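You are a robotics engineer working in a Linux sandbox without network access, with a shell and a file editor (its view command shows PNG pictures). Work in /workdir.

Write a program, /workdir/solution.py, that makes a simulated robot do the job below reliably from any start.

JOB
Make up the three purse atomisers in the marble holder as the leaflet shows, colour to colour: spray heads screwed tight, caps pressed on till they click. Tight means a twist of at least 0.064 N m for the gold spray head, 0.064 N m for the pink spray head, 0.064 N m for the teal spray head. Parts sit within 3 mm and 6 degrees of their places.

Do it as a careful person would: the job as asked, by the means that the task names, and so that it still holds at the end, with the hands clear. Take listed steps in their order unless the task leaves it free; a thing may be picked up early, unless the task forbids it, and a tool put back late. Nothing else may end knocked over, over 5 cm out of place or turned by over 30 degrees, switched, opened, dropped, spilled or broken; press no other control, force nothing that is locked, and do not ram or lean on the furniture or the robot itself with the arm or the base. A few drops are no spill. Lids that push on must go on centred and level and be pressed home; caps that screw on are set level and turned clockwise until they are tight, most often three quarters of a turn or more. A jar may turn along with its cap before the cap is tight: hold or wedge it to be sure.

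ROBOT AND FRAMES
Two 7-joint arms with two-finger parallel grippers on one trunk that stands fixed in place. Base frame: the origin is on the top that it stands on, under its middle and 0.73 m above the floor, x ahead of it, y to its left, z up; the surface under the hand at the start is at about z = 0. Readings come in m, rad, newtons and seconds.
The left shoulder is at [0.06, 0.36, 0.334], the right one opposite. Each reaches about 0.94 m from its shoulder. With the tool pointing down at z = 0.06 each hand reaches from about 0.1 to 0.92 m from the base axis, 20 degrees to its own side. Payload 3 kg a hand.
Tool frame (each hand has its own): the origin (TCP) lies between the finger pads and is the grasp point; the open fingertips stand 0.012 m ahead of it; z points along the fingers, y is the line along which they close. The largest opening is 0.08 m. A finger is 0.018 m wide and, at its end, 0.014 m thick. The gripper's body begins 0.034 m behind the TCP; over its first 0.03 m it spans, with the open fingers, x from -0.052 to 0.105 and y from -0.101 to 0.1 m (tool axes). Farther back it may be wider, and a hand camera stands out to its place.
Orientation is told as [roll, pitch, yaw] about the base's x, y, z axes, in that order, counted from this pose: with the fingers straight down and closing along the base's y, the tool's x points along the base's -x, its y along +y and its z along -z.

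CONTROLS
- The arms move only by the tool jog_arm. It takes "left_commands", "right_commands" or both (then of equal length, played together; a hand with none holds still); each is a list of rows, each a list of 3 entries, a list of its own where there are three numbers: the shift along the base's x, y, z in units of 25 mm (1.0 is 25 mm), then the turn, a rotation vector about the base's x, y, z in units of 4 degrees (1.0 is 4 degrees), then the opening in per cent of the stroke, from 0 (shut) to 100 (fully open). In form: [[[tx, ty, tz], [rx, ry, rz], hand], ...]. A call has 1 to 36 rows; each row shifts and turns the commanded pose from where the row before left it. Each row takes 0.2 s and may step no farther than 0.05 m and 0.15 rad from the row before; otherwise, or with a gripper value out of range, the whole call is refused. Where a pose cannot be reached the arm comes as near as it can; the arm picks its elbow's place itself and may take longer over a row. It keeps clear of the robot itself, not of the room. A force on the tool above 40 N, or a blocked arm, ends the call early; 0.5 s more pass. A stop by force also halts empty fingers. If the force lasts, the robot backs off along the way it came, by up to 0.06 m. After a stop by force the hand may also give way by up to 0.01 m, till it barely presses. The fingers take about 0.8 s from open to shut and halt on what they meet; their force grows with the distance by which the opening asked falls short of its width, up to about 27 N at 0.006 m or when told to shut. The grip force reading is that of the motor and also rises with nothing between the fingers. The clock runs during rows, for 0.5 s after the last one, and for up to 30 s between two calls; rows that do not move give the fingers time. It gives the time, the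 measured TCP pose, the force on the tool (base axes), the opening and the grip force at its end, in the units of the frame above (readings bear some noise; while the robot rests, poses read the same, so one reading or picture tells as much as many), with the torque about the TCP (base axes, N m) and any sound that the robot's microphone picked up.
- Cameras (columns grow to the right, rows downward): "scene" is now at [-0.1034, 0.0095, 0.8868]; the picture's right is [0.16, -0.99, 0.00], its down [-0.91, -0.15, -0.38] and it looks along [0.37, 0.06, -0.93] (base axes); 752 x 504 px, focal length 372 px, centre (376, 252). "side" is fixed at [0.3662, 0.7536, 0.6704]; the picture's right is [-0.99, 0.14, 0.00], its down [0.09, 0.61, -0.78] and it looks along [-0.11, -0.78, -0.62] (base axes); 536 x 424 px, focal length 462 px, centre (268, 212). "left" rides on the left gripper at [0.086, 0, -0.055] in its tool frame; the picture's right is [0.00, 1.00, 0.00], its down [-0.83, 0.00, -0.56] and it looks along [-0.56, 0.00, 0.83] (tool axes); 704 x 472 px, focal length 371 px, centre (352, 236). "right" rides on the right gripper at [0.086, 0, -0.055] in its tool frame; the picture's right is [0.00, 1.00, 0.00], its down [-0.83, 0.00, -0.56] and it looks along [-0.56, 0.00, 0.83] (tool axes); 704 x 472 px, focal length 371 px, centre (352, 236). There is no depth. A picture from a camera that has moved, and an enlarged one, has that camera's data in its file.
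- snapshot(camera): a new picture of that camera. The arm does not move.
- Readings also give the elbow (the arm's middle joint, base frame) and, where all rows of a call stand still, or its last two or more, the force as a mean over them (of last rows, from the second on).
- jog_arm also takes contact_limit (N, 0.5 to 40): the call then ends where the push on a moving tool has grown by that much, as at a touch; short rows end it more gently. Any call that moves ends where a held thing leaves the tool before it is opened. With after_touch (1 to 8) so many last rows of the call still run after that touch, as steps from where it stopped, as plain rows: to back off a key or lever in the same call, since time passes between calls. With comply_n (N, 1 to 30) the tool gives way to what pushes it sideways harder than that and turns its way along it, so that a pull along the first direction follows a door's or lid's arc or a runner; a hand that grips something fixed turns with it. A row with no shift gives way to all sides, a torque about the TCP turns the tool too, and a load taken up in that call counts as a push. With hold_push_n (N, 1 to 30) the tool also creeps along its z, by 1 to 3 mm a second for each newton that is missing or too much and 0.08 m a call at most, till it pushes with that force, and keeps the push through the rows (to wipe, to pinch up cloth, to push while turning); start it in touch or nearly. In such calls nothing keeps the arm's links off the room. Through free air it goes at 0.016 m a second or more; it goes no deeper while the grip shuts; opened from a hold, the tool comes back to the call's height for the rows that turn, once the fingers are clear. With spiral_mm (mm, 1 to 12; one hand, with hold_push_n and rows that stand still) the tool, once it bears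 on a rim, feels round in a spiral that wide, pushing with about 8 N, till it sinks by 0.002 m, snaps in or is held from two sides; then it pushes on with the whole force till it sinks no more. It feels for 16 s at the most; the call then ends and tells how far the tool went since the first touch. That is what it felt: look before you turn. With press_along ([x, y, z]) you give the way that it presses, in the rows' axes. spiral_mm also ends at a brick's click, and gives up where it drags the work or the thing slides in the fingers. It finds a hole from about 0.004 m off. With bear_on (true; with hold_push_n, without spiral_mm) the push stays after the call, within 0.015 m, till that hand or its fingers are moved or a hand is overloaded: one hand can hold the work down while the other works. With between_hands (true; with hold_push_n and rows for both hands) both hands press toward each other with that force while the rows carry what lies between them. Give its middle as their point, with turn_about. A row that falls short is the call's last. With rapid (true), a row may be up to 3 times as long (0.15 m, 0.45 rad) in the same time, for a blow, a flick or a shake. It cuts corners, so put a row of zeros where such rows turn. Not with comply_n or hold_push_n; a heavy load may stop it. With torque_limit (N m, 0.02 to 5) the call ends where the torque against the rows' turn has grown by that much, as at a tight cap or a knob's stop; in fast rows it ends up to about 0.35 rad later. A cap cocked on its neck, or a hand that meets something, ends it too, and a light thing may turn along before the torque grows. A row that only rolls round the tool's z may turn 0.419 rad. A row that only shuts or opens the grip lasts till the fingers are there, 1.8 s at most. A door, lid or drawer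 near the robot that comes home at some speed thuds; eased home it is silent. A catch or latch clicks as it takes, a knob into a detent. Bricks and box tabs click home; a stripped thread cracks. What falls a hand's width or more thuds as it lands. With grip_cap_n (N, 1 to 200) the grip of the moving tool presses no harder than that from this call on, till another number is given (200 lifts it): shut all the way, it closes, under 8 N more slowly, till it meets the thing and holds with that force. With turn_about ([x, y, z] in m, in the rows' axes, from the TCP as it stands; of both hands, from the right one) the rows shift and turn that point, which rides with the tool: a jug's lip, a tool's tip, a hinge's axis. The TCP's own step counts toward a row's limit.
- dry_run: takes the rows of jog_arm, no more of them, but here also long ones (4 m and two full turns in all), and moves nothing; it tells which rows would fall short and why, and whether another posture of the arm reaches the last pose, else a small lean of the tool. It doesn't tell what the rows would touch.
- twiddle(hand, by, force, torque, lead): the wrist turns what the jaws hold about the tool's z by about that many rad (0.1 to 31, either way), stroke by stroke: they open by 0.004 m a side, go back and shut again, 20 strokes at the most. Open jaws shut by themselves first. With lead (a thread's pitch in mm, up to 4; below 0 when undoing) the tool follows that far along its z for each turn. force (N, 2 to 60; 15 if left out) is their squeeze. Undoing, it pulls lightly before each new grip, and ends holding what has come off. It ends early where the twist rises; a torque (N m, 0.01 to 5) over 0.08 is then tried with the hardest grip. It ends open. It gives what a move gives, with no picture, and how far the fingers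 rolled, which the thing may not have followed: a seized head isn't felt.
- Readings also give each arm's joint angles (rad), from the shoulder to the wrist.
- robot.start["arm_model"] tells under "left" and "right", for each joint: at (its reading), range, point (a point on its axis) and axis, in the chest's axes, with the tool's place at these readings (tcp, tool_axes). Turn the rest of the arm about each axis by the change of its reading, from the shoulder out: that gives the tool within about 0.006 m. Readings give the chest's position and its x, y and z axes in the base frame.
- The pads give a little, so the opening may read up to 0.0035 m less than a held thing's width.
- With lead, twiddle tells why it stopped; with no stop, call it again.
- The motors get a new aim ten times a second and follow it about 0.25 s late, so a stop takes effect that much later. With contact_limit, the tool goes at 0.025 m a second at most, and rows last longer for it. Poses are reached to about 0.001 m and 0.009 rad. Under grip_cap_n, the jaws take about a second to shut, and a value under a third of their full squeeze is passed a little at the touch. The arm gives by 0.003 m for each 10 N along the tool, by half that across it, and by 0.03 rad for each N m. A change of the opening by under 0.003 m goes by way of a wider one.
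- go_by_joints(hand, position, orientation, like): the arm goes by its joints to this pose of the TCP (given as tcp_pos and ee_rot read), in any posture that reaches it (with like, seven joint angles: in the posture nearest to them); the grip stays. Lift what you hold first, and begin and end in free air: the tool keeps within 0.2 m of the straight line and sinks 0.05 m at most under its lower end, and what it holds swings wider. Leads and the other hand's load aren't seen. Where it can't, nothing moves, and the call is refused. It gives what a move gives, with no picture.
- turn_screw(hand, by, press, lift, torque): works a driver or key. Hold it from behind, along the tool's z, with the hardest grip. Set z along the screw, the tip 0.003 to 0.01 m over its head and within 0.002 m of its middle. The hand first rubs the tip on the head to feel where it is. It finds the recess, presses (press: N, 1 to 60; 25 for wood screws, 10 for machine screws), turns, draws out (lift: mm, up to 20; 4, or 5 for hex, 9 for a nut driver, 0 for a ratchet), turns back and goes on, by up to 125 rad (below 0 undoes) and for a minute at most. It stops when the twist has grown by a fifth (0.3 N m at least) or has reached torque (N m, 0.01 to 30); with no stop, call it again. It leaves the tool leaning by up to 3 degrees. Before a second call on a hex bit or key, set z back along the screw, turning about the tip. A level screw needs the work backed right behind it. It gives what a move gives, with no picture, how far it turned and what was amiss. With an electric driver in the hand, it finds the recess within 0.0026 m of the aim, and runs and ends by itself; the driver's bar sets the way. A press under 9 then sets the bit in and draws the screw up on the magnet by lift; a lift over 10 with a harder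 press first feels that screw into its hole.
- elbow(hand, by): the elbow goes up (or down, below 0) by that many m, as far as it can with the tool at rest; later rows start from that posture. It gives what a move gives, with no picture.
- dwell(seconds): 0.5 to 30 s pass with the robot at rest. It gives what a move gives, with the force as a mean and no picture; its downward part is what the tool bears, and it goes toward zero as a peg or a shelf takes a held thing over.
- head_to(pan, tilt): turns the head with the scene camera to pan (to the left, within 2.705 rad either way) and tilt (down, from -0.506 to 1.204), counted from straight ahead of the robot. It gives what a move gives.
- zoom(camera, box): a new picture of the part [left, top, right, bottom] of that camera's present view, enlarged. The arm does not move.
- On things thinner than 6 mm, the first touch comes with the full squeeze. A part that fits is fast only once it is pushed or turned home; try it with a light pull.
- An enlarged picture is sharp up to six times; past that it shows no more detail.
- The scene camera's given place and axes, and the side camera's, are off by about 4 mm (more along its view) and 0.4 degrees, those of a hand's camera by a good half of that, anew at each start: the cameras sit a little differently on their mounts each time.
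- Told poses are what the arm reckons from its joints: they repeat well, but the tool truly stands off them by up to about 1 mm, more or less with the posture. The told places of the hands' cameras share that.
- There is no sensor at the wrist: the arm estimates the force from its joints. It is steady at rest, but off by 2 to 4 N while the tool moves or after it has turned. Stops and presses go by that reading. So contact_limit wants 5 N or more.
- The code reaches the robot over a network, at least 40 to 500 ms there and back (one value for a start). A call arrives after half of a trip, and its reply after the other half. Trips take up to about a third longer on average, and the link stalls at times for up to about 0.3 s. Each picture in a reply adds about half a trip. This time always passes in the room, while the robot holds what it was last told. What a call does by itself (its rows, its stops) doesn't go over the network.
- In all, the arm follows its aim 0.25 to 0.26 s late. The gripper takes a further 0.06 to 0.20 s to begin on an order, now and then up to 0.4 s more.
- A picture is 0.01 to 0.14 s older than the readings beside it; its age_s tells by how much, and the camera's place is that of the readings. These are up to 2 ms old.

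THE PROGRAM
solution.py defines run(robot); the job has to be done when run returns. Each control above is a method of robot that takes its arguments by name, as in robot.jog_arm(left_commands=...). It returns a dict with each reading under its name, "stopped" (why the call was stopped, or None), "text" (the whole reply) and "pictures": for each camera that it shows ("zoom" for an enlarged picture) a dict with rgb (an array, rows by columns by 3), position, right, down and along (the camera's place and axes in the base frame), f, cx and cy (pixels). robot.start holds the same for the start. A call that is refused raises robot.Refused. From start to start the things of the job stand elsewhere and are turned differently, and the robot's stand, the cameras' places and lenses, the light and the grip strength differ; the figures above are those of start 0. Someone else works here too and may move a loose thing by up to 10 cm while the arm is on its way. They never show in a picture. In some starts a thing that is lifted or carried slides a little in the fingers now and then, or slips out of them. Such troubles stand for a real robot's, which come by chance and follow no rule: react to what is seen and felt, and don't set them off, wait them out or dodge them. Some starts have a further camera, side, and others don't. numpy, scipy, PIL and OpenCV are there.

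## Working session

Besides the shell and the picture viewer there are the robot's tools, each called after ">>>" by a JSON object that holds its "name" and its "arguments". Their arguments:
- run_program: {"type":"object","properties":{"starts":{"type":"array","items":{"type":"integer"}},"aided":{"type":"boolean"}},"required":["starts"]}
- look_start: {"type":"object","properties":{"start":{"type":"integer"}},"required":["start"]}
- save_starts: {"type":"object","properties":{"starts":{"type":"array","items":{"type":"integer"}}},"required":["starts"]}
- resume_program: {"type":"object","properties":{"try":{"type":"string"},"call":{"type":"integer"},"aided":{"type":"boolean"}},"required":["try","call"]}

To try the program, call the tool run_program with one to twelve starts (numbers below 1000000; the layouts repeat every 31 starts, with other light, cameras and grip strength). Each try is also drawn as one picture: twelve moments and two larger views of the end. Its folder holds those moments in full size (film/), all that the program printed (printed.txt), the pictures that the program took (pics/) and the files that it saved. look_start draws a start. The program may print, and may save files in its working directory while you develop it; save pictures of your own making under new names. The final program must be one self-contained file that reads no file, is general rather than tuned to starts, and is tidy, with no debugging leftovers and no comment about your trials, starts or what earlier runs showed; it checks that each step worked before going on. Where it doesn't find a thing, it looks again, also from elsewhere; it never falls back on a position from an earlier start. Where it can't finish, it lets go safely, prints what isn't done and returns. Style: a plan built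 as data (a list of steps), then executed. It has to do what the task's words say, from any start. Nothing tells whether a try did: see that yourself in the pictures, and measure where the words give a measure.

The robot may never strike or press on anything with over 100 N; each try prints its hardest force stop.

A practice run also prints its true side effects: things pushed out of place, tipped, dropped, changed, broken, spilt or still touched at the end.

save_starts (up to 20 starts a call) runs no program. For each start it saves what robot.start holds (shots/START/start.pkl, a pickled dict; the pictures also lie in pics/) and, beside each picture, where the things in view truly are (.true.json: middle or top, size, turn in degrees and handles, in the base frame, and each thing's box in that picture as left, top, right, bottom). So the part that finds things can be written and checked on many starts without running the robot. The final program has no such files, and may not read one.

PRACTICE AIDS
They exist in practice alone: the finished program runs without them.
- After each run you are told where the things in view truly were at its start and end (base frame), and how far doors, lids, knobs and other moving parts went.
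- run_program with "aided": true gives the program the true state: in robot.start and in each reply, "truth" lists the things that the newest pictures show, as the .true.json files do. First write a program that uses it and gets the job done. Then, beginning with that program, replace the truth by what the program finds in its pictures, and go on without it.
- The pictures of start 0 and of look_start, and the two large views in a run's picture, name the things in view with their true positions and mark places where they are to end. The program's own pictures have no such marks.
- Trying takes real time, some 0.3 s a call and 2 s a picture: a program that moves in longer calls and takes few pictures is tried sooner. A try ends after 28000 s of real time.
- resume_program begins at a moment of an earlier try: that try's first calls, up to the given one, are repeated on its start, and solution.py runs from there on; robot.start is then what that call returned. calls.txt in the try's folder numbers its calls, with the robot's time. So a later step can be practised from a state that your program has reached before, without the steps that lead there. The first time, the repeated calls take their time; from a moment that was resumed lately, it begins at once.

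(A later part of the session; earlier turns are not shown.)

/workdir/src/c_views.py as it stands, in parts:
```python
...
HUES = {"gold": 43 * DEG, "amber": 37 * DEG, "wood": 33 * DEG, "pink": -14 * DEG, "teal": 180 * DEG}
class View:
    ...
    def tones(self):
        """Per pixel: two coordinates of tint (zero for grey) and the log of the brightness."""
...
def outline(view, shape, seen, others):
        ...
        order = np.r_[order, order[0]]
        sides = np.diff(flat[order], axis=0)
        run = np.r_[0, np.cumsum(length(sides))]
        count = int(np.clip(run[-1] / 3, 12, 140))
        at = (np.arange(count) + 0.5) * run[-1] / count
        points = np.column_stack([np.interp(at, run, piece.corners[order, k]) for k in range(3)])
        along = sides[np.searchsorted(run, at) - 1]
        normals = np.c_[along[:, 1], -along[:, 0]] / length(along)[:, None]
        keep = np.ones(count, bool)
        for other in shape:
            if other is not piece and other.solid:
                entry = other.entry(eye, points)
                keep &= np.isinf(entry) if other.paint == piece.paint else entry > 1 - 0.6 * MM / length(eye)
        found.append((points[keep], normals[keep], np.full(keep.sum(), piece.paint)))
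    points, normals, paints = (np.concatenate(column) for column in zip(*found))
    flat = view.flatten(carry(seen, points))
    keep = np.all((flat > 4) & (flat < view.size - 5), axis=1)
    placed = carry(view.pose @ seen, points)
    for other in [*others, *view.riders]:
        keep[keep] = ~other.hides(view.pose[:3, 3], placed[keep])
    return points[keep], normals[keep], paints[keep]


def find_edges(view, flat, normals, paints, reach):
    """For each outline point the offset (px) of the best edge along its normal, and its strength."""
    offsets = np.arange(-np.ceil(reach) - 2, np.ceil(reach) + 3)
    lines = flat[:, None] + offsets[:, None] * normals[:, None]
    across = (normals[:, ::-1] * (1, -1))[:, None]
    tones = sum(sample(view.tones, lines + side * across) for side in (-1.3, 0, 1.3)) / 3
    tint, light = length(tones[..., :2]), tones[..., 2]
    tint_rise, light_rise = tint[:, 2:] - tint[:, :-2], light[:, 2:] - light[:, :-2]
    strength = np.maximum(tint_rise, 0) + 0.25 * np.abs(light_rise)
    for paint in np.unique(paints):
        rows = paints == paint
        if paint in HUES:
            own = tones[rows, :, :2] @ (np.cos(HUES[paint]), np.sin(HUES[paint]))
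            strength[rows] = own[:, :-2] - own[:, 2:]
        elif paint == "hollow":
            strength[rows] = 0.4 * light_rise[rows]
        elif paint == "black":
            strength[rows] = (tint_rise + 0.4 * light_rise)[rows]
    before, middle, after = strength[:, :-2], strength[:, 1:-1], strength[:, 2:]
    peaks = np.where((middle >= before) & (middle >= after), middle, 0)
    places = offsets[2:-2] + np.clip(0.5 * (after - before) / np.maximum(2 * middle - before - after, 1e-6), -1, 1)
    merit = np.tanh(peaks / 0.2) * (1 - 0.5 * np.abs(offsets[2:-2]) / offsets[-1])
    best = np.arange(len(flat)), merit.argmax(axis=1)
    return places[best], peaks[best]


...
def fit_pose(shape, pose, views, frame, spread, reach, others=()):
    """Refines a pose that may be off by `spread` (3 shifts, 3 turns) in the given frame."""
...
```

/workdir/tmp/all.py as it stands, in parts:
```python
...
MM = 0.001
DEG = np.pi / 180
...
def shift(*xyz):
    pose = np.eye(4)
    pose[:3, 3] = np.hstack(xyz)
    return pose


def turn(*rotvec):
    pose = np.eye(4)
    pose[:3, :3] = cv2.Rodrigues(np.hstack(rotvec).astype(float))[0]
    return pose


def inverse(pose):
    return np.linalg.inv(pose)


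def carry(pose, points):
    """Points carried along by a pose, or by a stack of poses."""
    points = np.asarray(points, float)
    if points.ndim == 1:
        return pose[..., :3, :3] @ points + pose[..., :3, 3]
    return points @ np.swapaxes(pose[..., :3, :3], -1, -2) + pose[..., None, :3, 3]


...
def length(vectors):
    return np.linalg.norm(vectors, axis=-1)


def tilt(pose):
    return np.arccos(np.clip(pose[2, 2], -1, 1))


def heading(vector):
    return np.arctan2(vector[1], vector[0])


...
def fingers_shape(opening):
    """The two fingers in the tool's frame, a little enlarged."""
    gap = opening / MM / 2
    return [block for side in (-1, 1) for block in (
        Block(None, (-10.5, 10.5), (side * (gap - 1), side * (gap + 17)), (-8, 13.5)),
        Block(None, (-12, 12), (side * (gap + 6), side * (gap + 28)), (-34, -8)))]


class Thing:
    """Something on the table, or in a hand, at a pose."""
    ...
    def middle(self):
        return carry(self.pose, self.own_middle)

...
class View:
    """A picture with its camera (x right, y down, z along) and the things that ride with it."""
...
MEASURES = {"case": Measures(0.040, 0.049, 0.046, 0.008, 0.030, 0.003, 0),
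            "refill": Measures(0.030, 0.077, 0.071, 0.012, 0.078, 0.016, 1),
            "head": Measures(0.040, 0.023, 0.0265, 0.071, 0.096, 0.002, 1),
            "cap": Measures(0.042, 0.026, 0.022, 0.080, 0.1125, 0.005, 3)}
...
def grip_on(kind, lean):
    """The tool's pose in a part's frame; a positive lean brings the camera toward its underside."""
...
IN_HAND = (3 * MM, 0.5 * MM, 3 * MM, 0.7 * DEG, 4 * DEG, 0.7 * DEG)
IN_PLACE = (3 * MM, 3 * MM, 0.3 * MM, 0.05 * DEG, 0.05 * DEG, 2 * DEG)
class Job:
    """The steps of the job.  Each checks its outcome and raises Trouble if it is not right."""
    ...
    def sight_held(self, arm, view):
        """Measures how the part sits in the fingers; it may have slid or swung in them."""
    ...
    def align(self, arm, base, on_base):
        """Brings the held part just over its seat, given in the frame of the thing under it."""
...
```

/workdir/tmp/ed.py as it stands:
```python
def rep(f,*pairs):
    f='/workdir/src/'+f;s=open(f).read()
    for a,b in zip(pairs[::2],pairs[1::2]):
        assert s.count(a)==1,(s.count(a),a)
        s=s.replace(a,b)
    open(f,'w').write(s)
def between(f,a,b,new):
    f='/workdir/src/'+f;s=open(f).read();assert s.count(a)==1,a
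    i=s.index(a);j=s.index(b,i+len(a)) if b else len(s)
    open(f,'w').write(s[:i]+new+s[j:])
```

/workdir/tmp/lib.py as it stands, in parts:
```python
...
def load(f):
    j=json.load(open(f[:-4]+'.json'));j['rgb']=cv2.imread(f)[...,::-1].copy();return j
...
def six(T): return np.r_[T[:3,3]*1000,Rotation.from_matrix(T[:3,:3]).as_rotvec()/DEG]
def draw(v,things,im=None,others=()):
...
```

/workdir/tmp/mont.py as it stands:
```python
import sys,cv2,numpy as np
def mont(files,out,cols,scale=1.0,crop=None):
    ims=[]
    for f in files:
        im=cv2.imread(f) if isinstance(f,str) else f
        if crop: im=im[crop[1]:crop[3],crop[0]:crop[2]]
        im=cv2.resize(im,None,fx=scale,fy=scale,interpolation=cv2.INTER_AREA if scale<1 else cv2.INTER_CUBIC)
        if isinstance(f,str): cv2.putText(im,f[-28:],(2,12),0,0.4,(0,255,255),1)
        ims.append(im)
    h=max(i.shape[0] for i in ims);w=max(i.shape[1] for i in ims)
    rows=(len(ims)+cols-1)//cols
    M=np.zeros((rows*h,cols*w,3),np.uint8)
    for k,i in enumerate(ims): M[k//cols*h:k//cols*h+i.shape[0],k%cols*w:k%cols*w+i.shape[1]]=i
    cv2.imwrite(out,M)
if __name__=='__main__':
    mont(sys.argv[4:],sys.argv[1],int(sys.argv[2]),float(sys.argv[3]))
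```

```bash
cd /workdir && cat > tmp/pk.py <<'EOF'
from lib import *
def loadv(f):
    d=pickle.load(open(f,'rb'))
    T=d['told'];v=View(dict(rgb=cv2.imdecode(d['png'],1),f=d['f'],cx=d['centre'][0]+.5,cy=d['centre'][1]+.5,position=T[:3,3],right=T[:3,0],down=T[:3,1],along=T[:3,2]),inverse(T)@d['pose'],d['white'],
        [Thing('fingers',None,p,fingers_shape(o)) for p,o in d['riders']])
    def mk(t):
        try: return Thing(*t)
        except ValueError: return None
    return v,[mk(t) for t in d['things']],[x for x in map(mk,d['others']) if x],d['truth']
def err(t,tr):
    c=[x for x in tr if t.kind in x['name'].split() and (t.colour or '') in x['name']]
    mid=carry(t.pose,[0,0,.042]) if t.kind=='refill' else t.middle
    if not c: return np.full(3,np.nan),np.nan
    x=min(c,key=lambda x:length(mid-x['centre']));return (mid-x['centre'])*1000,x['tilt']
EOF
cat > tmp/t9.py <<'EOF'
from pk import *
for f in sorted(glob.glob('/workdir/runs/012_*/*align.pkl')):
    v,(p,b),o,tr=loadv(f)
    e,t=err(p,tr);eb,_=err(b,tr);R=v.riders[0].pose[:3,:3]
    print(f[18:24],f[-18:-14],f'{p.colour} {p.kind:6} over {b.colour}',(R.T@e).round(1),f'{tilt(p.pose)/DEG:.1f}/{t}',(R.T@eb).round(1), six(inverse(v.riders[0].pose)@p.pose)[:3].round(1))
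EOF
cd tmp && python3 t9.py | awk '{$1=$1};1' | head -120
```

```text
start2 v173 pink case over None [-0.6 -0.1 0.4] 1.0/0 [-0.5 -0.2 -0.1] [ 0.5 0. 51.8]
start2 v177 pink case over None [ 0.2 -0.8 0.9] 0.3/1 [-0.3 -0.2 0. ] [ 0.5 -0. 51.8]
start2 v196 teal case over None [-0.4 0.2 0.3] 0.4/0 [ 0.8 -0.4 0.1] [ 0.1 -0.4 52.2]
start2 v200 teal case over None [-0.6 0.4 0.1] 0.2/0 [ 0.5 -0.5 0.1] [ 0.1 -0.4 52.1]
start2 v219 None refill over pink [ 1. -0.1 -11.3] 1.8/1 [-0.6 0. 0.1] [ 4.5 -0.3 78.4]
start2 v223 None refill over pink [ 1.1 0. -9.3] 4.1/1 [-1.6 -0.1 0.1] [ 8.1 -0. 79.8]
start2 v225 None refill over pink [ 0.9 -0.5 -9.1] 3.8/2 [-1.6 0. 1.2] [11.9 0.1 79.8]
start2 v229 None refill over pink [ 0.4 -0.3 -9.2] 5.1/1 [-2.3 0. 1.4] [17.7 0.2 78.8]
start2 v245 None refill over pink [ -5.8 -0.6 -12.8] 11.6/2 [-0. 0.3 0.1] [ 6. -1.3 76.4]
start2 v249 None refill over pink [ 0.2 -0.4 -0.6] 7.3/7 [0.7 0.1 0. ] [13.9 -1. 79.9]
start2 v253 None refill over pink [ 0.6 -0.2 -0. ] 4.6/4 [-0.4 -0. 0.1] [19.3 -1.6 78.5]
start2 v257 None refill over pink [-0.5 0. -0.3] 0.9/1 [-0.3 0. 0.2] [18.3 -1.8 78.5]
start2 v275 None refill over teal [ 0.4 -0.3 -1. ] 0.7/1 [-0.5 -0.6 0.1] [ 2.8 0.4 78.6]
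start2 v279 None refill over teal [ 0.4 -0.6 -0.7] 0.1/0 [-0.5 -0.3 0.1] [ 3.1 0.4 78.6]
start2 v301 pink head over pink [ 0.5 -0.4 -0.1] 1.0/0 [ 0. -0.6 -0. ] [-0.6 -0.2 26.8]
start2 v303 pink head over pink [ 0.1 -0.4 0.2] 0.4/1 [-0.1 -0.6 0. ] [-0.5 -0.2 26.7]
start2 v339 teal head over teal [ 0.6 -0.3 0.2] 0.3/0 [ 0.4 -0.2 0.1] [-0.4 -0.3 26. ]
start2 v341 teal head over teal [ 0.3 -0. 0.5] 0.4/0 [ 0.4 -0.2 0.1] [-0.4 -0.3 26. ]
start2 v375 pink cap over pink [ 1. 0.4 -0.2] 2.1/0 [ 0. -0.2 -0.3] [ 0.2 -0.4 28.2]
start2 v379 pink cap over pink [-0.8 -0.2 -0.3] 3.0/2 [-0.3 -0. -0.4] [ 0. -0.3 28.7]
start2 v398 teal cap over teal [ 0.7 -0.4 -0.5] 0.5/0 [ 0.3 -0.4 -0.1] [ 1.2 -0.5 28.4]
start2 v402 teal cap over teal [ 0.6 -0.6 0.1] 1.3/0 [ 0. -0.7 -0.2] [ 1.1 -0.4 28.2]
start3 v103 pink case over None [-0.3 -0.8 0.1] 1.0/0 [ 0.1 -0.4 -0.6] [-1.1 -0.3 52.3]
start3 v105 pink case over None [-0.7 -0. 0.3] 0.4/1 [ 0. -0.4 -0.5] [-1.2 -0.3 52.1]
start3 v124 teal case over None [ 0.2 -0.4 -0.1] 0.3/0 [-0.3 0.5 -0.1] [-0.7 -0.5 50.9]
start3 v126 teal case over None [-0.3 -0.6 -0.7] 0.3/1 [-0.5 0.5 -0. ] [-0.7 -0.5 50.8]
start3 v145 None refill over pink [ 0.9 -0.8 -0.8] 1.4/1 [0. 0.4 0.1] [ 3.1 0.1 79. ]
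start3 v149 None refill over pink [ 1.4 -0.4 0.4] 4.1/1 [-0.1 0.6 0.1] [ 7.1 0.2 80.3]
start3 v153 None refill over pink [ 1.2 -0.6 -1.4] 4.2/5 [0. 0.3 0.1] [ 3. 0.2 79.2]
start3 v157 None refill over pink [ 1.5 -0.6 1.1] 3.9/1 [0.2 0.5 0.1] [ 6.7 0.2 80.5]
start3 v171 None refill over pink [ 0.6 0.2 -0.8] 4.5/5 [-0.4 -0.1 0.1] [ 2.2 0.1 79.1]
start3 v175 None refill over pink [ 2.3 0.3 -0.5] 3.4/0 [-0.6 -0.3 0. ] [ 6.2 0.5 79.4]
start3 v177 None refill over pink [2.6 0.2 1.7] 4.7/3 [-0.8 -0.3 0.1] [ 9.8 0.8 81.2]
start3 v179 None refill over pink [ 1.1 -0.3 -2.4] 7.5/8 [-0.5 -0.5 0.2] [ 3.5 0.6 78.4]
start3 v192 None refill over pink [ 0.4 -0.4 -0.6] 0.7/1 [0.6 0.1 0.1] [ 2.7 0.1 79.2]
start3 v195 None refill over pink [ 1.4 -0.1 0.4] 4.3/1 [ 0.5 -0.1 0.1] [ 6.6 0.4 80.5]
start3 v197 None refill over pink [ 0.6 -0.5 -0.6] 4.5/5 [ 0.4 -0. 0.1] [ 2.5 0.1 79.2]
start3 v199 None refill over pink [1.3 0.1 0.4] 4.6/1 [0.6 0. 0.1] [ 6.8 0.4 80.7]
start3 v210 None refill over pink [ 0.1 -0.4 -1.1] 4.9/5 [-0.3 -0.4 0.1] [ 2. 0.1 79.2]
start3 v212 None refill over pink [ 2.4 0.1 -0.5] 3.7/1 [-0.6 -0.2 0. ] [ 6.6 0.4 79.8]
start3 v214 None refill over pink [ 1.4 0.1 -1.7] 3.1/4 [-0.6 -0.5 0.1] [ 3.4 0.2 78.7]
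start3 v218 None refill over pink [ 2.4 0.2 -0.7] 3.0/1 [-0.6 -0.3 0.1] [ 6.3 0.4 79.4]
start3 v229 None refill over pink [ 0.5 -0.2 -1.6] 3.6/4 [-0.4 -0.1 0.1] [ 2. 0.1 79. ]
start3 v233 None refill over pink [ 2.3 -0.7 -1.5] 3.1/0 [-0.5 -0.4 -0. ] [ 5.7 0.4 79.1]
start3 v236 None refill over pink [ 2. -0.6 1.1] 4.6/3 [-0.6 -0.5 0.1] [ 9. 0.5 81.1]
start3 v238 None refill over pink [ 1.2 -0.5 -1.5] 6.9/8 [-0.4 -0.4 0.2] [ 3.3 0.4 78.6]
start3 v251 None refill over teal [ 0.2 0. -1.2] 0.5/1 [0.5 0.3 0.1] [ 2.5 0.1 79. ]
start3 v255 None refill over teal [ 0.8 -0.2 -0.8] 0.7/0 [0.4 0.1 0. ] [ 2.6 0.1 79. ]
start3 v274 teal head over teal [-0.8 -0.3 0.1] 0.4/0 [-0.5 -0.3 0.1] [-0.3 -0.2 27.2]
start3 v276 teal head over teal [-0.3 -0.1 0.3] 0.0/0 [-0.5 -0.2 0.1] [-0.2 -0.2 27.2]
start3 v310 teal cap over teal [-0.1 0.1 -0.6] 0.5/0 [ 0.1 -0.2 -0.1] [-0. -0.2 28.4]
start3 v312 teal cap over teal [-1. 0.4 -0.4] 1.8/0 [ 0.1 -0.1 -0.1] [-0.2 -0.4 28.7]
start6 v040 gold case over None [-0.5 -0.5 0.4] 0.8/0 [ 0.8 0.5 -0.1] [-0.2 0.1 52.7]
start6 v044 gold case over None [-0.1 0. 0.1] 0.3/1 [ 0.8 0.7 -0.2] [-0. 0.1 52.7]
start6 v063 pink case over None [-1.1 -0.1 0.7] 0.9/0 [ 0.3 -0.2 -0.1] [ 0.2 0.1 53. ]
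start6 v065 pink case over None [-0.5 0. 0.1] 0.3/1 [ 0.6 -0.2 -0.2] [ 0.3 0.1 52.9]
start6 v083 teal case over None [-0.5 0.4 0.6] 0.4/0 [-0.3 0.4 0. ] [-0.2 0.1 51.9]
start6 v085 teal case over None [-1.1 0.3 0.4] 0.1/0 [-0.4 0.7 0.2] [-0.2 0.1 51.9]
start6 v103 None refill over gold [-1. -0.5 0.4] 0.7/1 [-0.2 0.6 0.1] [-0.5 -0.1 79.3]
start6 v107 None refill over gold [-1.3 -0.8 0.2] 0.3/0 [-0.3 0.4 0.1] [-0.4 -0.1 79.2]
start6 v125 None refill over pink [-0.5 -0.4 0.3] 0.6/0 [-0. 0.3 0.1] [ 0.9 -0.1 78.2]
start6 v129 None refill over pink [-2.6 -0.1 0.8] 2.6/1 [0.2 0.4 0.1] [-3.3 -0.6 78.9]
start6 v131 None refill over pink [-2.4 0. 0.3] 0.2/2 [0.1 0.4 0.1] [-3.2 -0.6 78.8]
start6 v136 None refill over pink [ 1.2 -0.2 -6.4] 8.3/2 [0.2 0.3 0.1] [ 6.8 0.2 71.7]
start6 v140 None refill over pink [ 0.7 0.3 -0.8] 4.8/6 [-1.4 -0.1 0.2] [ 3.2 -0.1 77.9]
start6 v144 None refill over pink [-2.4 -0.7 0.9] 4.2/3 [0.4 0.2 0.1] [-3.1 -0.9 78.7]
start6 v146 None refill over pink [ 1.2 0.1 -5.9] 8.1/2 [0.4 0. 0.1] [ 5.9 -0.3 71.9]
start6 v157 None refill over pink [ 0. -0.1 -0.1] 5.7/6 [0.2 0.4 0.1] [ 0.6 -0.2 78.1]
start6 v161 None refill over pink [ 3.1 -0.2 -1.2] 3.5/0 [0.2 0.5 0.1] [ 5.7 -0. 77.2]
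start6 v165 None refill over pink [ 0.4 -0.2 -0.5] 3.0/4 [0.4 0.3 0.1] [ 0.9 0.1 77.8]
start6 v169 None refill over pink [ 2.2 -0.3 -0.7] 2.7/1 [0.2 0.5 0.1] [ 5.3 0. 77.4]
start6 v180 None refill over pink [0.1 0.3 0.1] 2.9/3 [0.1 0.4 0.1] [ 0.4 0.1 78.1]
start6 v182 None refill over pink [ 3.2 -0.3 -0.3] 2.9/1 [0.3 0.3 0.1] [ 5.5 0. 77.2]
start6 v184 None refill over pink [ 0.6 -0.1 -0.9] 2.8/3 [0.2 0.5 0.1] [ 0.9 0.2 77.8]
start6 v186 None refill over pink [ 3. -0.5 -1.2] 3.0/1 [0.2 0.5 0.1] [ 5.8 -0. 77.2]
start6 v199 None refill over pink [-0.6 -0.4 0.2] 3.1/4 [0.1 0.4 0.1] [ 0.5 -0. 78.1]
start6 v201 None refill over pink [ 3.3 -0.5 -0.6] 2.7/1 [0.1 0.4 0.1] [ 5.7 0. 77.1]
start6 v205 None refill over pink [ 0. -0.3 -0.2] 2.9/3 [0.1 0.5 0.1] [ 0.8 0.2 77.8]
start6 v209 None refill over pink [ 2.9 -0.2 -0.6] 3.2/1 [0.2 0.5 0.1] [ 6.3 0.1 77.1]
start6 v222 None refill over pink [-0.4 -0.2 0.1] 3.3/4 [0.4 0.4 0.1] [ 0.5 0.1 78. ]
start6 v226 None refill over pink [-14.3 -0.2 1.4] 17.8/0 [0.2 0.3 0.1] [-25.9 -0.5 77.1]
start6 v230 None refill over pink [-0.1 -0.1 0.1] 17.9/17 [0.4 0.6 0.2] [ 0.6 -0.1 78. ]
start6 v234 None refill over pink [ 2.4 0.3 -0.3] 2.9/1 [0.2 0.6 0.1] [ 5.5 0. 77.2]
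start6 v245 None refill over teal [-0.2 0.3 -0.7] 2.8/3 [-0.2 0.3 0.2] [ 0.8 0. 77.8]
start6 v247 None refill over teal [ 0.7 -0.3 -0.1] 0.3/1 [-0.1 0.4 0.1] [ 0.9 0.2 78. ]
start6 v395 teal head over teal [ 0.6 -0.2 0.4] 0.3/0 [0.1 0. 0.1] [-0.2 -0. 27.2]
start6 v397 teal head over teal [-0.1 -0. -0.2] 0.2/0 [-0.2 -0.2 0.1] [-0.1 -0. 27.2]
start6 v431 teal cap over teal [ 0.2 -0.4 0.2] 0.8/1 [-0.3 -0. -0.1] [-0.2 -0.2 28.6]
start6 v433 teal cap over teal [-0.4 -0.3 -0. ] 0.3/1 [-0.4 -0.2 -0.2] [-0.2 -0.2 28.6]
start9 v040 gold case over None [-1.1 0.4 1.2] 1.3/0 [-0.6 0.4 -0. ] [-0.4 0.1 53. ]
start9 v044 gold case over None [-1. 0.6 1.4] 0.3/1 [-0.7 0.4 0. ] [-0.4 0.2 52.9]
start9 v050 gold case over None [-1. 0.9 0.7] 0.3/1 [-0.7 0.7 -0.1] [-0.4 0.1 52.9]
start9 v068 pink case over None [0.2 0. 0.9] 1.0/0 [ 0.2 -0.2 -0. ] [ 0.8 0. 52.5]
start9 v070 pink case over None [-0.1 0.1 0.8] 0.4/1 [ 0.2 -0.2 -0. ] [ 1. -0. 52.5]
start9 v076 pink case over None [ 0.2 -0. 0.5] 0.4/1 [ 0.1 -0.5 0.1] [ 0.9 -0. 52.4]
start9 v207 None refill over gold [-0.4 -0. -0.2] 1.5/1 [-1.6 0.4 0.1] [ 2.4 -0.2 79.6]
start9 v211 None refill over gold [-1.3 0.4 -0.5] 1.3/1 [-1.4 0.1 0.2] [ 0.2 -0.5 79.7]
start9 v227 None refill over pink [ 0.4 -0.2 -0.8] 1.2/1 [-0.9 -0.5 0.1] [ 2.4 0.2 78.9]
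start9 v231 None refill over pink [-3.2 -0. 0.6] 3.0/0 [-0.7 -0.6 0.1] [-3.2 0.9 79.9]
start9 v233 None refill over pink [ 0.5 -0.8 -0.9] 3.1/2 [-0.8 -0.8 0.1] [ 3.1 0.1 78.8]
start9 v235 None refill over pink [-1.1 -0.2 -0.2] 1.1/1 [-0.5 -0.4 0.2] [ 0.5 0.4 79.2]
start9 v251 None refill over pink [ 1.1 -0.2 -7.3] 5.7/1 [-1. -0.3 0.1] [ 6.6 0. 72.1]
start9 v255 None refill over pink [ 0.4 -0. 0.1] 6.2/7 [-1.4 -0.4 0.2] [ 0.4 0.4 78.7]
start9 v259 None refill over pink [-14.4 0.2 1. ] 20.2/3 [-0.9 -0.4 0.1] [-29.8 0.3 76.7]
start9 v263 None refill over pink [-0.7 0.1 -1. ] 17.9/18 [-0.8 -0.3 -0.2] [-2.9 0. 78.4]
start9 v276 None refill over pink [-0.5 0.5 -0.4] 0.5/0 [-1.2 0. 0.1] [-2.2 -0.2 78.4]
start9 v279 None refill over pink [-2.3 -0.3 0.3] 1.9/1 [-1.3 0.2 0.1] [-5.6 -0.6 78.8]
start9 v281 None refill over pink [-2.5 0.1 0.5] 0.3/2 [-1.3 0.1 0. ] [-6.1 -0.7 78.9]
```

```bash
cd /workdir && python3 tmp/mont.py /tmp/m.png 3 0.65 runs/012_start2/v219*jpg runs/012_start3/v149*jpg runs/012_start6/v226*jpg runs/012_start9/v211*jpg runs/012_start9/v044*jpg runs/012_start2/v379*jpg
```

```text
(no output)
```

View /tmp/m.png

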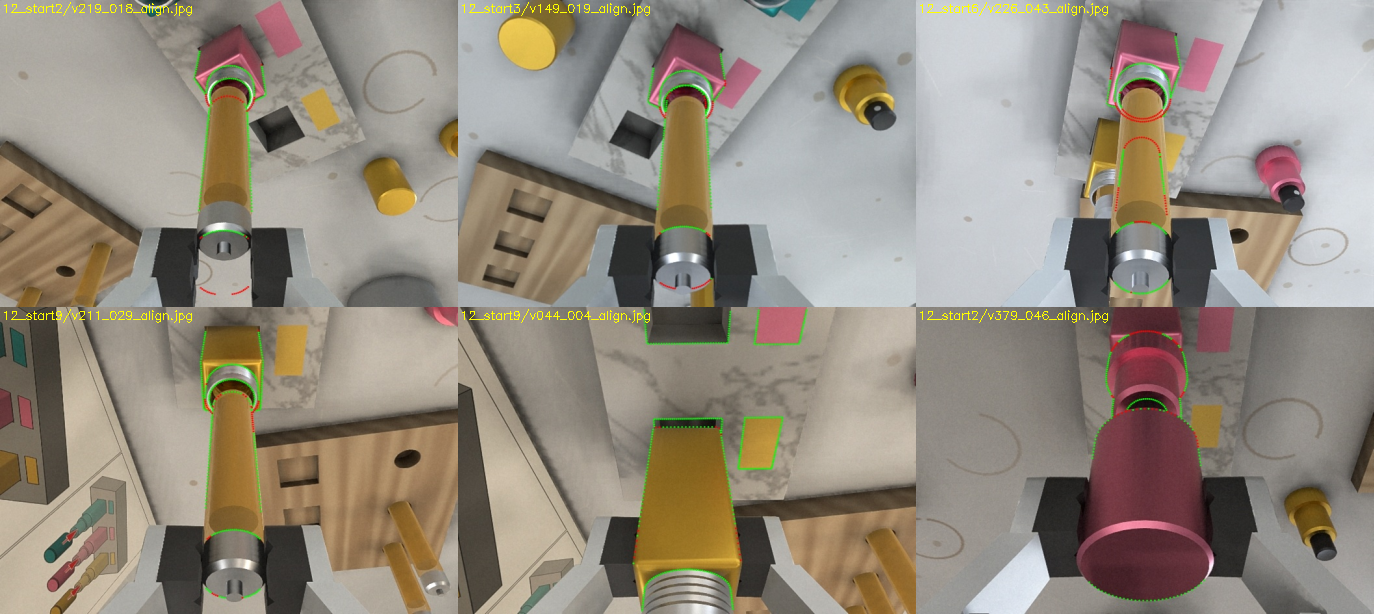

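```bash
cd /workdir && grep -n -B14 -A3 -m1 'err.*-\?1[01]\.[0-9]\]' runs/012_start2/log.txt | cut -c1-190; cat > tmp/t9.py <<'EOF'
from pk import *
import lib
from types import SimpleNamespace as NS
lib.show=lambda *a:0; lib.six=six
rows={};bad=[]
for f in sorted(glob.glob('/workdir/runs/'+(sys.argv[1] if len(sys.argv)>1 else '012')+'_*/*align.pkl')):
    v,(p,b),o,tr=loadv(f);T=v.riders[0].pose;R=T[:3,:3]
    g=inverse(grip_on(p.kind,0));g=g@turn(0,0,round(heading((inverse(g)@inverse(T)@p.pose)[:,0])/(np.pi/2))*np.pi/2)
    p.pose=T@g;arm=NS(held=p,pose=T,grasp=g,hold=lambda p:0);log=[];lib.print=lambda *a:log.append(a)
    try: Job.sight_held(NS(cell=NS(things=lambda:[b,*o])),arm,v)
    except Trouble: pass
    mouth=shift(b.middle[:2] if b.kind!='holder' else p.pose[:2,3],MEASURES[p.kind].mouth)
    b.pose,sh=fit_pose(b.shape,b.pose,[v],mouth,IN_PLACE,5*MM,[p,*o])
    e,t=err(p,tr);eb,_=err(b,tr);e=R.T@e;eb=R.T@eb;G=six(inverse(g)@inverse(T)@p.pose)
    if abs(tilt(p.pose)/DEG-t)>1.7 or abs(e).max()>1.9: print(f[14:],p.colour,p.kind,b.colour,e.round(1),f'{tilt(p.pose)/DEG:.1f}/{t}',log[0][1:-1]);bad.append(f);cv2.imwrite(f'/tmp/bad{len(bad)}.png',draw(v,[p]))
    else: rows.setdefault(p.kind,[]).append(np.r_[e,eb[:2],(e-eb)[:2],tilt(p.pose)/DEG-t,log[0][1],sh[0]])
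for k,r in rows.items(): print(k,len(r),np.mean(r,0).round(2),'\n   sd',np.std(r,0).round(2),'min share',np.min(r,0)[-2:])
EOF
cd tmp && python3 - <<'EOF'
from ed import *
rep('c_views.py','''            own = tones[rows, :, :2] @ (np.cos(HUES[paint]), np.sin(HUES[paint]))
''','''            like, unlike = np.moveaxis(tones[rows, :, :2] @ turn(0, 0, HUES[paint])[:2, :2], -1, 0)
            own = np.maximum(like - np.abs(unlike), 0)
''')
EOF
python3 t9.py
```

```text
202-    #204 t291.8 jog_arm r {'contact_limit': 7} p[425.8 -11.5  59.6] F[0.5, -1.2, 0.4] M[0.12, 0.01, 0.1] o27.5 g31.1 ["stopped in row 13 (right hand): the force on the tool changed by as
203-short -0.3
204-seat [0.8694362017804155] [-0.1   0.8  -0.51 -0.21  0.04 -0.12]
205-   teal case at [425.7 -10.9  42.5] tilt 0.2 | err [-0.3  0.1 -0.5] true tilt 0 dyaw 0.2
206-Not done: fit the refill of the gold atomiser (an earlier step failed).
207-== fit the refill of the pink atomiser 207
208-take right [ -0.   0.  80.   0. 180.   0.] 0.8592964824120602
209-   None refill at [251.1 255.6  44.7] tilt 0.8 | err [ 1.1  1.6 -1.3] true tilt 0 yaw -82.0
210-    #213 t304.2 jog_arm r {'contact_limit': 8} p[252.  255.8  82.4] F[0.0, 0.1, 0.7] M[0.04, 0.04, -0.11] o29.6 g0.1 
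211-    #214 t305.8 jog_arm r {'grip_cap_n': 18} p[252.  255.8  82.5] F[0.2, 0.1, 0.8] M[0.05, 0.05, -0.12] o16.3 g18.3 
212-posture off [ 0.78 -0.02  0.08  2.5   0.    0.66 -1.73] [ 0.72 -0.02  0.13  2.5   0.01  0.67 -1.74]
213-    #218 t312.9 jog_arm r {'contact_limit': 8} p[363.4  -9.  175.7] F[0.3, 1.3, -1.4] M[-0.03, -0.01, -0.03] o15.6 g18.2 
214-held 0.75 0 0 [ 1.21 -3.78  1.38 -1.96  0.01  0.03]
215-base [0.8835616438356164]
216:   None refill at [365.9 -10.4 139.3] tilt 1.8 | err [ 0.9 -0.4 11.3] true tilt 1 yaw -20.0
217-   pink case at [363.5  -9.7  42.9] tilt 0.0 | err [-0.5  0.3 -0.1] true tilt 0 dyaw -0.2
218-change 15.82 miss [-0.84  0.25  0.07  0.08 -0.02 -0.15]
219-held 0.78 0 0 [-0.24 -3.61 -1.52 -4.09  0.3  -0.03]
012_start2/v219_018_align.pkl None refill pink [ 1.4 -0.1 -8.9] 7.1/1 (0.77, 0, 0)
012_start2/v223_019_align.pkl None refill pink [ 0.9  0.  -9. ] 4.2/1 (0.76, 0, 0)
012_start2/v229_021_align.pkl None refill pink [ -0.3  -0.4 -11.9] 1.9/1 (0.75, 0, 0)
012_start2/v245_023_align.pkl None refill pink [ -5.3  -0.5 -13.6] 12.3/2 (0.76, 0, -12)
012_start2/v375_045_align.pkl pink cap pink [ 0.9  0.4 -0.2] 2.2/0 (0.98, 0, 0)
012_start3/v212_034_align.pkl None refill pink [ 1.5  0.  -1.9] 0.4/1 (0.78, 0, 0)
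012_start3/v233_039_align.pkl None refill pink [ 1.3 -0.8 -2.2] 0.3/0 (0.78, 0, 0)
012_start6/v140_023_align.pkl None refill pink [-3.  -0.1  0.4] 8.4/6 (0.86, 0, 0)
012_start6/v144_024_align.pkl None refill pink [-2.3 -0.7  1. ] 4.0/3 (0.78, 0, -12)
012_start6/v157_027_align.pkl None refill pink [-6.6  0.5  1.1] 13.4/6 (0.72, 0, -12)
012_start6/v180_032_align.pkl None refill pink [-5.9  0.8  1.4] 9.7/3 (0.71, 0, -25)
012_start6/v182_033_align.pkl None refill pink [ 1.3 -0.2 -6.1] 4.4/1 (0.69, 0, -25)
012_start6/v199_037_align.pkl None refill pink [-6.5  0.1  1.4] 9.7/4 (0.72, 0, -25)
012_start6/v201_038_align.pkl None refill pink [ 1.4 -0.4 -6.4] 4.1/1 (0.7, 0, -25)
012_start6/v209_040_align.pkl None refill pink [ 0.7 -0.2 -6.2] 4.3/1 (0.71, 0, -25)
012_start6/v222_042_align.pkl None refill pink [-6.6  0.3  1.5] 10.1/4 (0.72, 0, -25)
012_start6/v226_043_align.pkl None refill pink [ 0.6  0.1 -6.5] 4.5/0 (0.71, 0, -25)
012_start6/v234_045_align.pkl None refill pink [ 0.9  0.3 -6.4] 4.3/1 (0.69, 0, -25)
012_start9/v255_038_align.pkl None refill pink [-0.9 -0.  -2.7] 13.2/7 (0.66, 0, -25)
012_start9/v279_043_align.pkl None refill pink [ 0.7 -0.  -6.5] 4.2/1 (0.77, -6, 0)
012_start9/v281_044_align.pkl None refill pink [ 0.9  0.4 -6.5] 6.2/2 (0.78, -6, 0)
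case 20 [-0.48  0.02  0.43  0.02  0.07 -0.51 -0.05  0.05  0.87  1.  ] 
   sd [0.45 0.44 0.46 0.5  0.44 0.57 0.54 0.7  0.08 0.01] min share [0.69 0.98]
refill 52 [ 0.15 -0.19 -0.62 -0.28  0.03  0.43 -0.22 -0.14  0.82  0.84] 
   sd [0.59 0.3  0.57 0.58 0.38 0.77 0.49 0.5  0.08 0.04] min share [0.69  0.699]
head 8 [-0.   -0.24  0.24 -0.09 -0.27  0.08  0.03  0.25  0.97  0.75] 
   sd [0.45 0.15 0.24 0.3  0.21 0.28 0.14 0.25 0.03 0.04] min share [0.91  0.696]
cap 7 [-0.06 -0.23 -0.21 -0.06 -0.24  0.    0.01  0.18  0.76  0.66] 
   sd [0.43 0.3  0.37 0.22 0.22 0.37 0.24 0.59 0.07 0.07] min share [0.66  0.548]
```

```bash
cd /workdir && python3 - <<'EOF'
import cv2,numpy as np
ims=[cv2.imread(f'/tmp/bad{k}.png')[:,250:450] for k in (1,6,10,12,19,20)]
cv2.imwrite('/tmp/m.png',cv2.resize(np.hstack(ims),None,fx=1.3,fy=1.3,interpolation=cv2.INTER_CUBIC))
EOF
```

```text
(no output)
```

View /tmp/m.png

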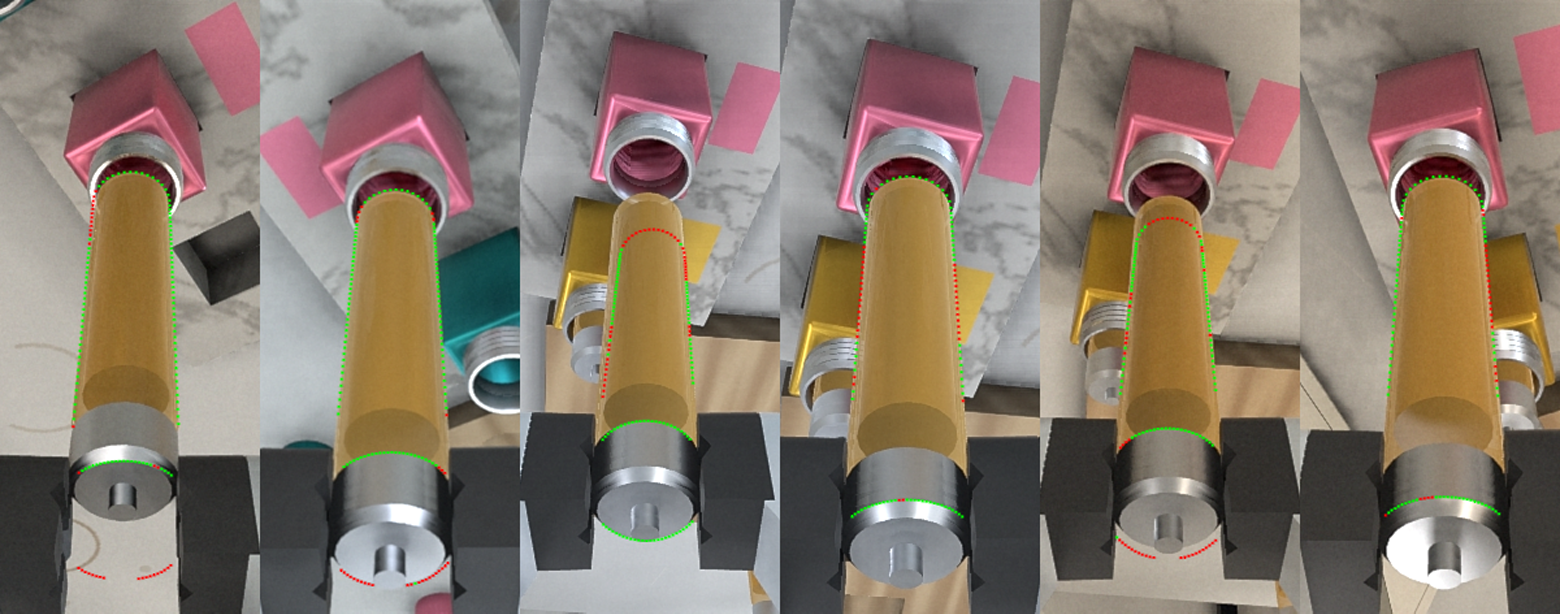

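```bash
cd /workdir/tmp && python3 - <<'EOF'
from ed import *
rep('c_views.py','''        keep = np.ones(count, bool)
        for other in shape:
            if other is not piece and other.solid:
                entry = other.entry(eye, points)
                keep &= np.isinf(entry) if other.paint == piece.paint else entry > 1 - 0.6 * MM / length(eye)
        found.append((points[keep], normals[keep], np.full(keep.sum(), piece.paint)))
''','''        keep, paints = np.ones(count, bool), np.full(count, piece.paint, "U8")
        for other in shape:
            if other is not piece and other.solid:
                entry = other.entry(eye, points)
                keep &= np.isinf(entry) if other.paint == piece.paint else entry > 1 - 0.6 * MM / length(eye)
                if piece.paint == "silver":     # it shows best as the end of the colour behind it
                    paints[np.isfinite(entry)] = other.paint
                    normals[np.isfinite(entry)] *= -1
        found.append((points[keep], normals[keep], paints[keep]))
''')
EOF
python3 t9.py
```

```text
012_start2/v219_018_align.pkl None refill pink [ 1.6 -0.1 -7. ] 5.2/1 (0.73, 0, 0)
012_start2/v245_023_align.pkl None refill pink [-1.  -0.2 -2.7] 7.0/2 (0.65, 0, -25)
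012_start2/v257_026_align.pkl None refill pink [-0.6  0.1 -2.5] 5.7/1 (0.69, 0, -25)
012_start2/v375_045_align.pkl pink cap pink [ 0.9  0.4 -0.2] 2.2/0 (0.98, 0, 0)
012_start3/v212_034_align.pkl None refill pink [ 1.5  0.  -1.9] 0.4/1 (0.79, 0, 0)
012_start3/v233_039_align.pkl None refill pink [ 1.3 -0.8 -2.2] 0.3/0 (0.78, 0, 0)
012_start6/v129_020_align.pkl None refill pink [-2.8 -0.1  0.9] 2.6/1 (0.76, 0, -12)
012_start6/v140_023_align.pkl None refill pink [-3.  -0.1  0.4] 8.4/6 (0.85, 0, 0)
012_start6/v144_024_align.pkl None refill pink [-2.3 -0.7  1. ] 4.0/3 (0.78, 0, -12)
012_start6/v180_032_align.pkl None refill pink [-6.1  0.8  1.5] 9.7/3 (0.7, 0, -25)
012_start6/v182_033_align.pkl None refill pink [-13.4  -0.5   1.9] 17.5/1 (0.67, 0, -25)
012_start6/v199_037_align.pkl None refill pink [-6.7  0.1  1.5] 9.8/4 (0.71, 0, -25)
012_start6/v201_038_align.pkl None refill pink [-13.5  -0.7   1.6] 17.9/1 (0.68, 0, -25)
012_start6/v222_042_align.pkl None refill pink [-6.8  0.3  1.6] 10.2/4 (0.72, 0, -25)
012_start6/v226_043_align.pkl None refill pink [-14.6  -0.2   1.6] 17.7/0 (0.67, 0, -25)
012_start6/v234_045_align.pkl None refill pink [-14.1   0.1   1.8] 17.5/1 (0.67, 0, -25)
case 20 [-0.5   0.01  0.46  0.02  0.07 -0.52 -0.05  0.06  0.87  1.  ] 
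   sd [0.46 0.44 0.46 0.5  0.44 0.6  0.54 0.7  0.07 0.01] min share [0.71 0.98]
refill 57 [ 0.19 -0.19 -0.57 -0.4   0.03  0.59 -0.21 -0.11  0.8   0.83] 
   sd [0.6  0.3  0.59 0.67 0.38 0.91 0.49 0.54 0.09 0.04] min share [0.64  0.686]
head 8 [-0.   -0.24  0.24 -0.07 -0.28  0.07  0.04  0.25  0.97  0.75] 
   sd [0.45 0.15 0.24 0.31 0.21 0.28 0.14 0.25 0.03 0.04] min share [0.91  0.684]
cap 7 [-0.06 -0.23 -0.21 -0.06 -0.24  0.    0.01  0.18  0.76  0.66] 
   sd [0.43 0.3  0.37 0.22 0.22 0.37 0.24 0.59 0.07 0.07] min share [0.66  0.548]
```

```bash
cd /workdir/tmp && cat > t10.py <<'EOF'
from pk import *
ims=[]
for f in ['012_start6/v182_033','012_start6/v199_037','012_start6/v129_020','012_start3/v233_039']:
    v,(p,b),o,tr=loadv('/workdir/runs/'+f+'_align.pkl');T=v.riders[0].pose
    p.pose=T@inverse(grip_on(p.kind,0))
    ims.append(draw(v,[p])[:,290:410])
    p.pose,sh=fit_pose(p.shape,p.pose,[v],T,IN_HAND,4*MM,o);print(sh,six(inverse(T)@p.pose))
    ims.append(draw(v,[p])[:,290:410])
    l,u=np.moveaxis(v.tones[...,:2]@turn(0,0,HUES['amber'])[:2,:2],-1,0)
    ims.append(cv2.cvtColor(np.clip((l-abs(u))*300,0,255).astype(np.uint8),cv2.COLOR_GRAY2BGR)[:,290:410])
cv2.imwrite('/tmp/m.png',cv2.resize(np.hstack(ims),None,fx=1.15,fy=1.15,interpolation=cv2.INTER_CUBIC))
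EOF
python3 t10.py
```

```text
[0.6319444444444444] [   0.696    0.249   78.111   -0.018 -179.992    0.407]
[0.676056338028169] [  0.48   -0.025  78.129   0.072 179.834  -0.14 ]
[0.7191780821917808] [   0.969   -0.044   78.206   -0.069 -179.796    0.127]
[0.777027027027027] [   2.637    0.069   78.573   -0.004 -178.866    0.642]
```

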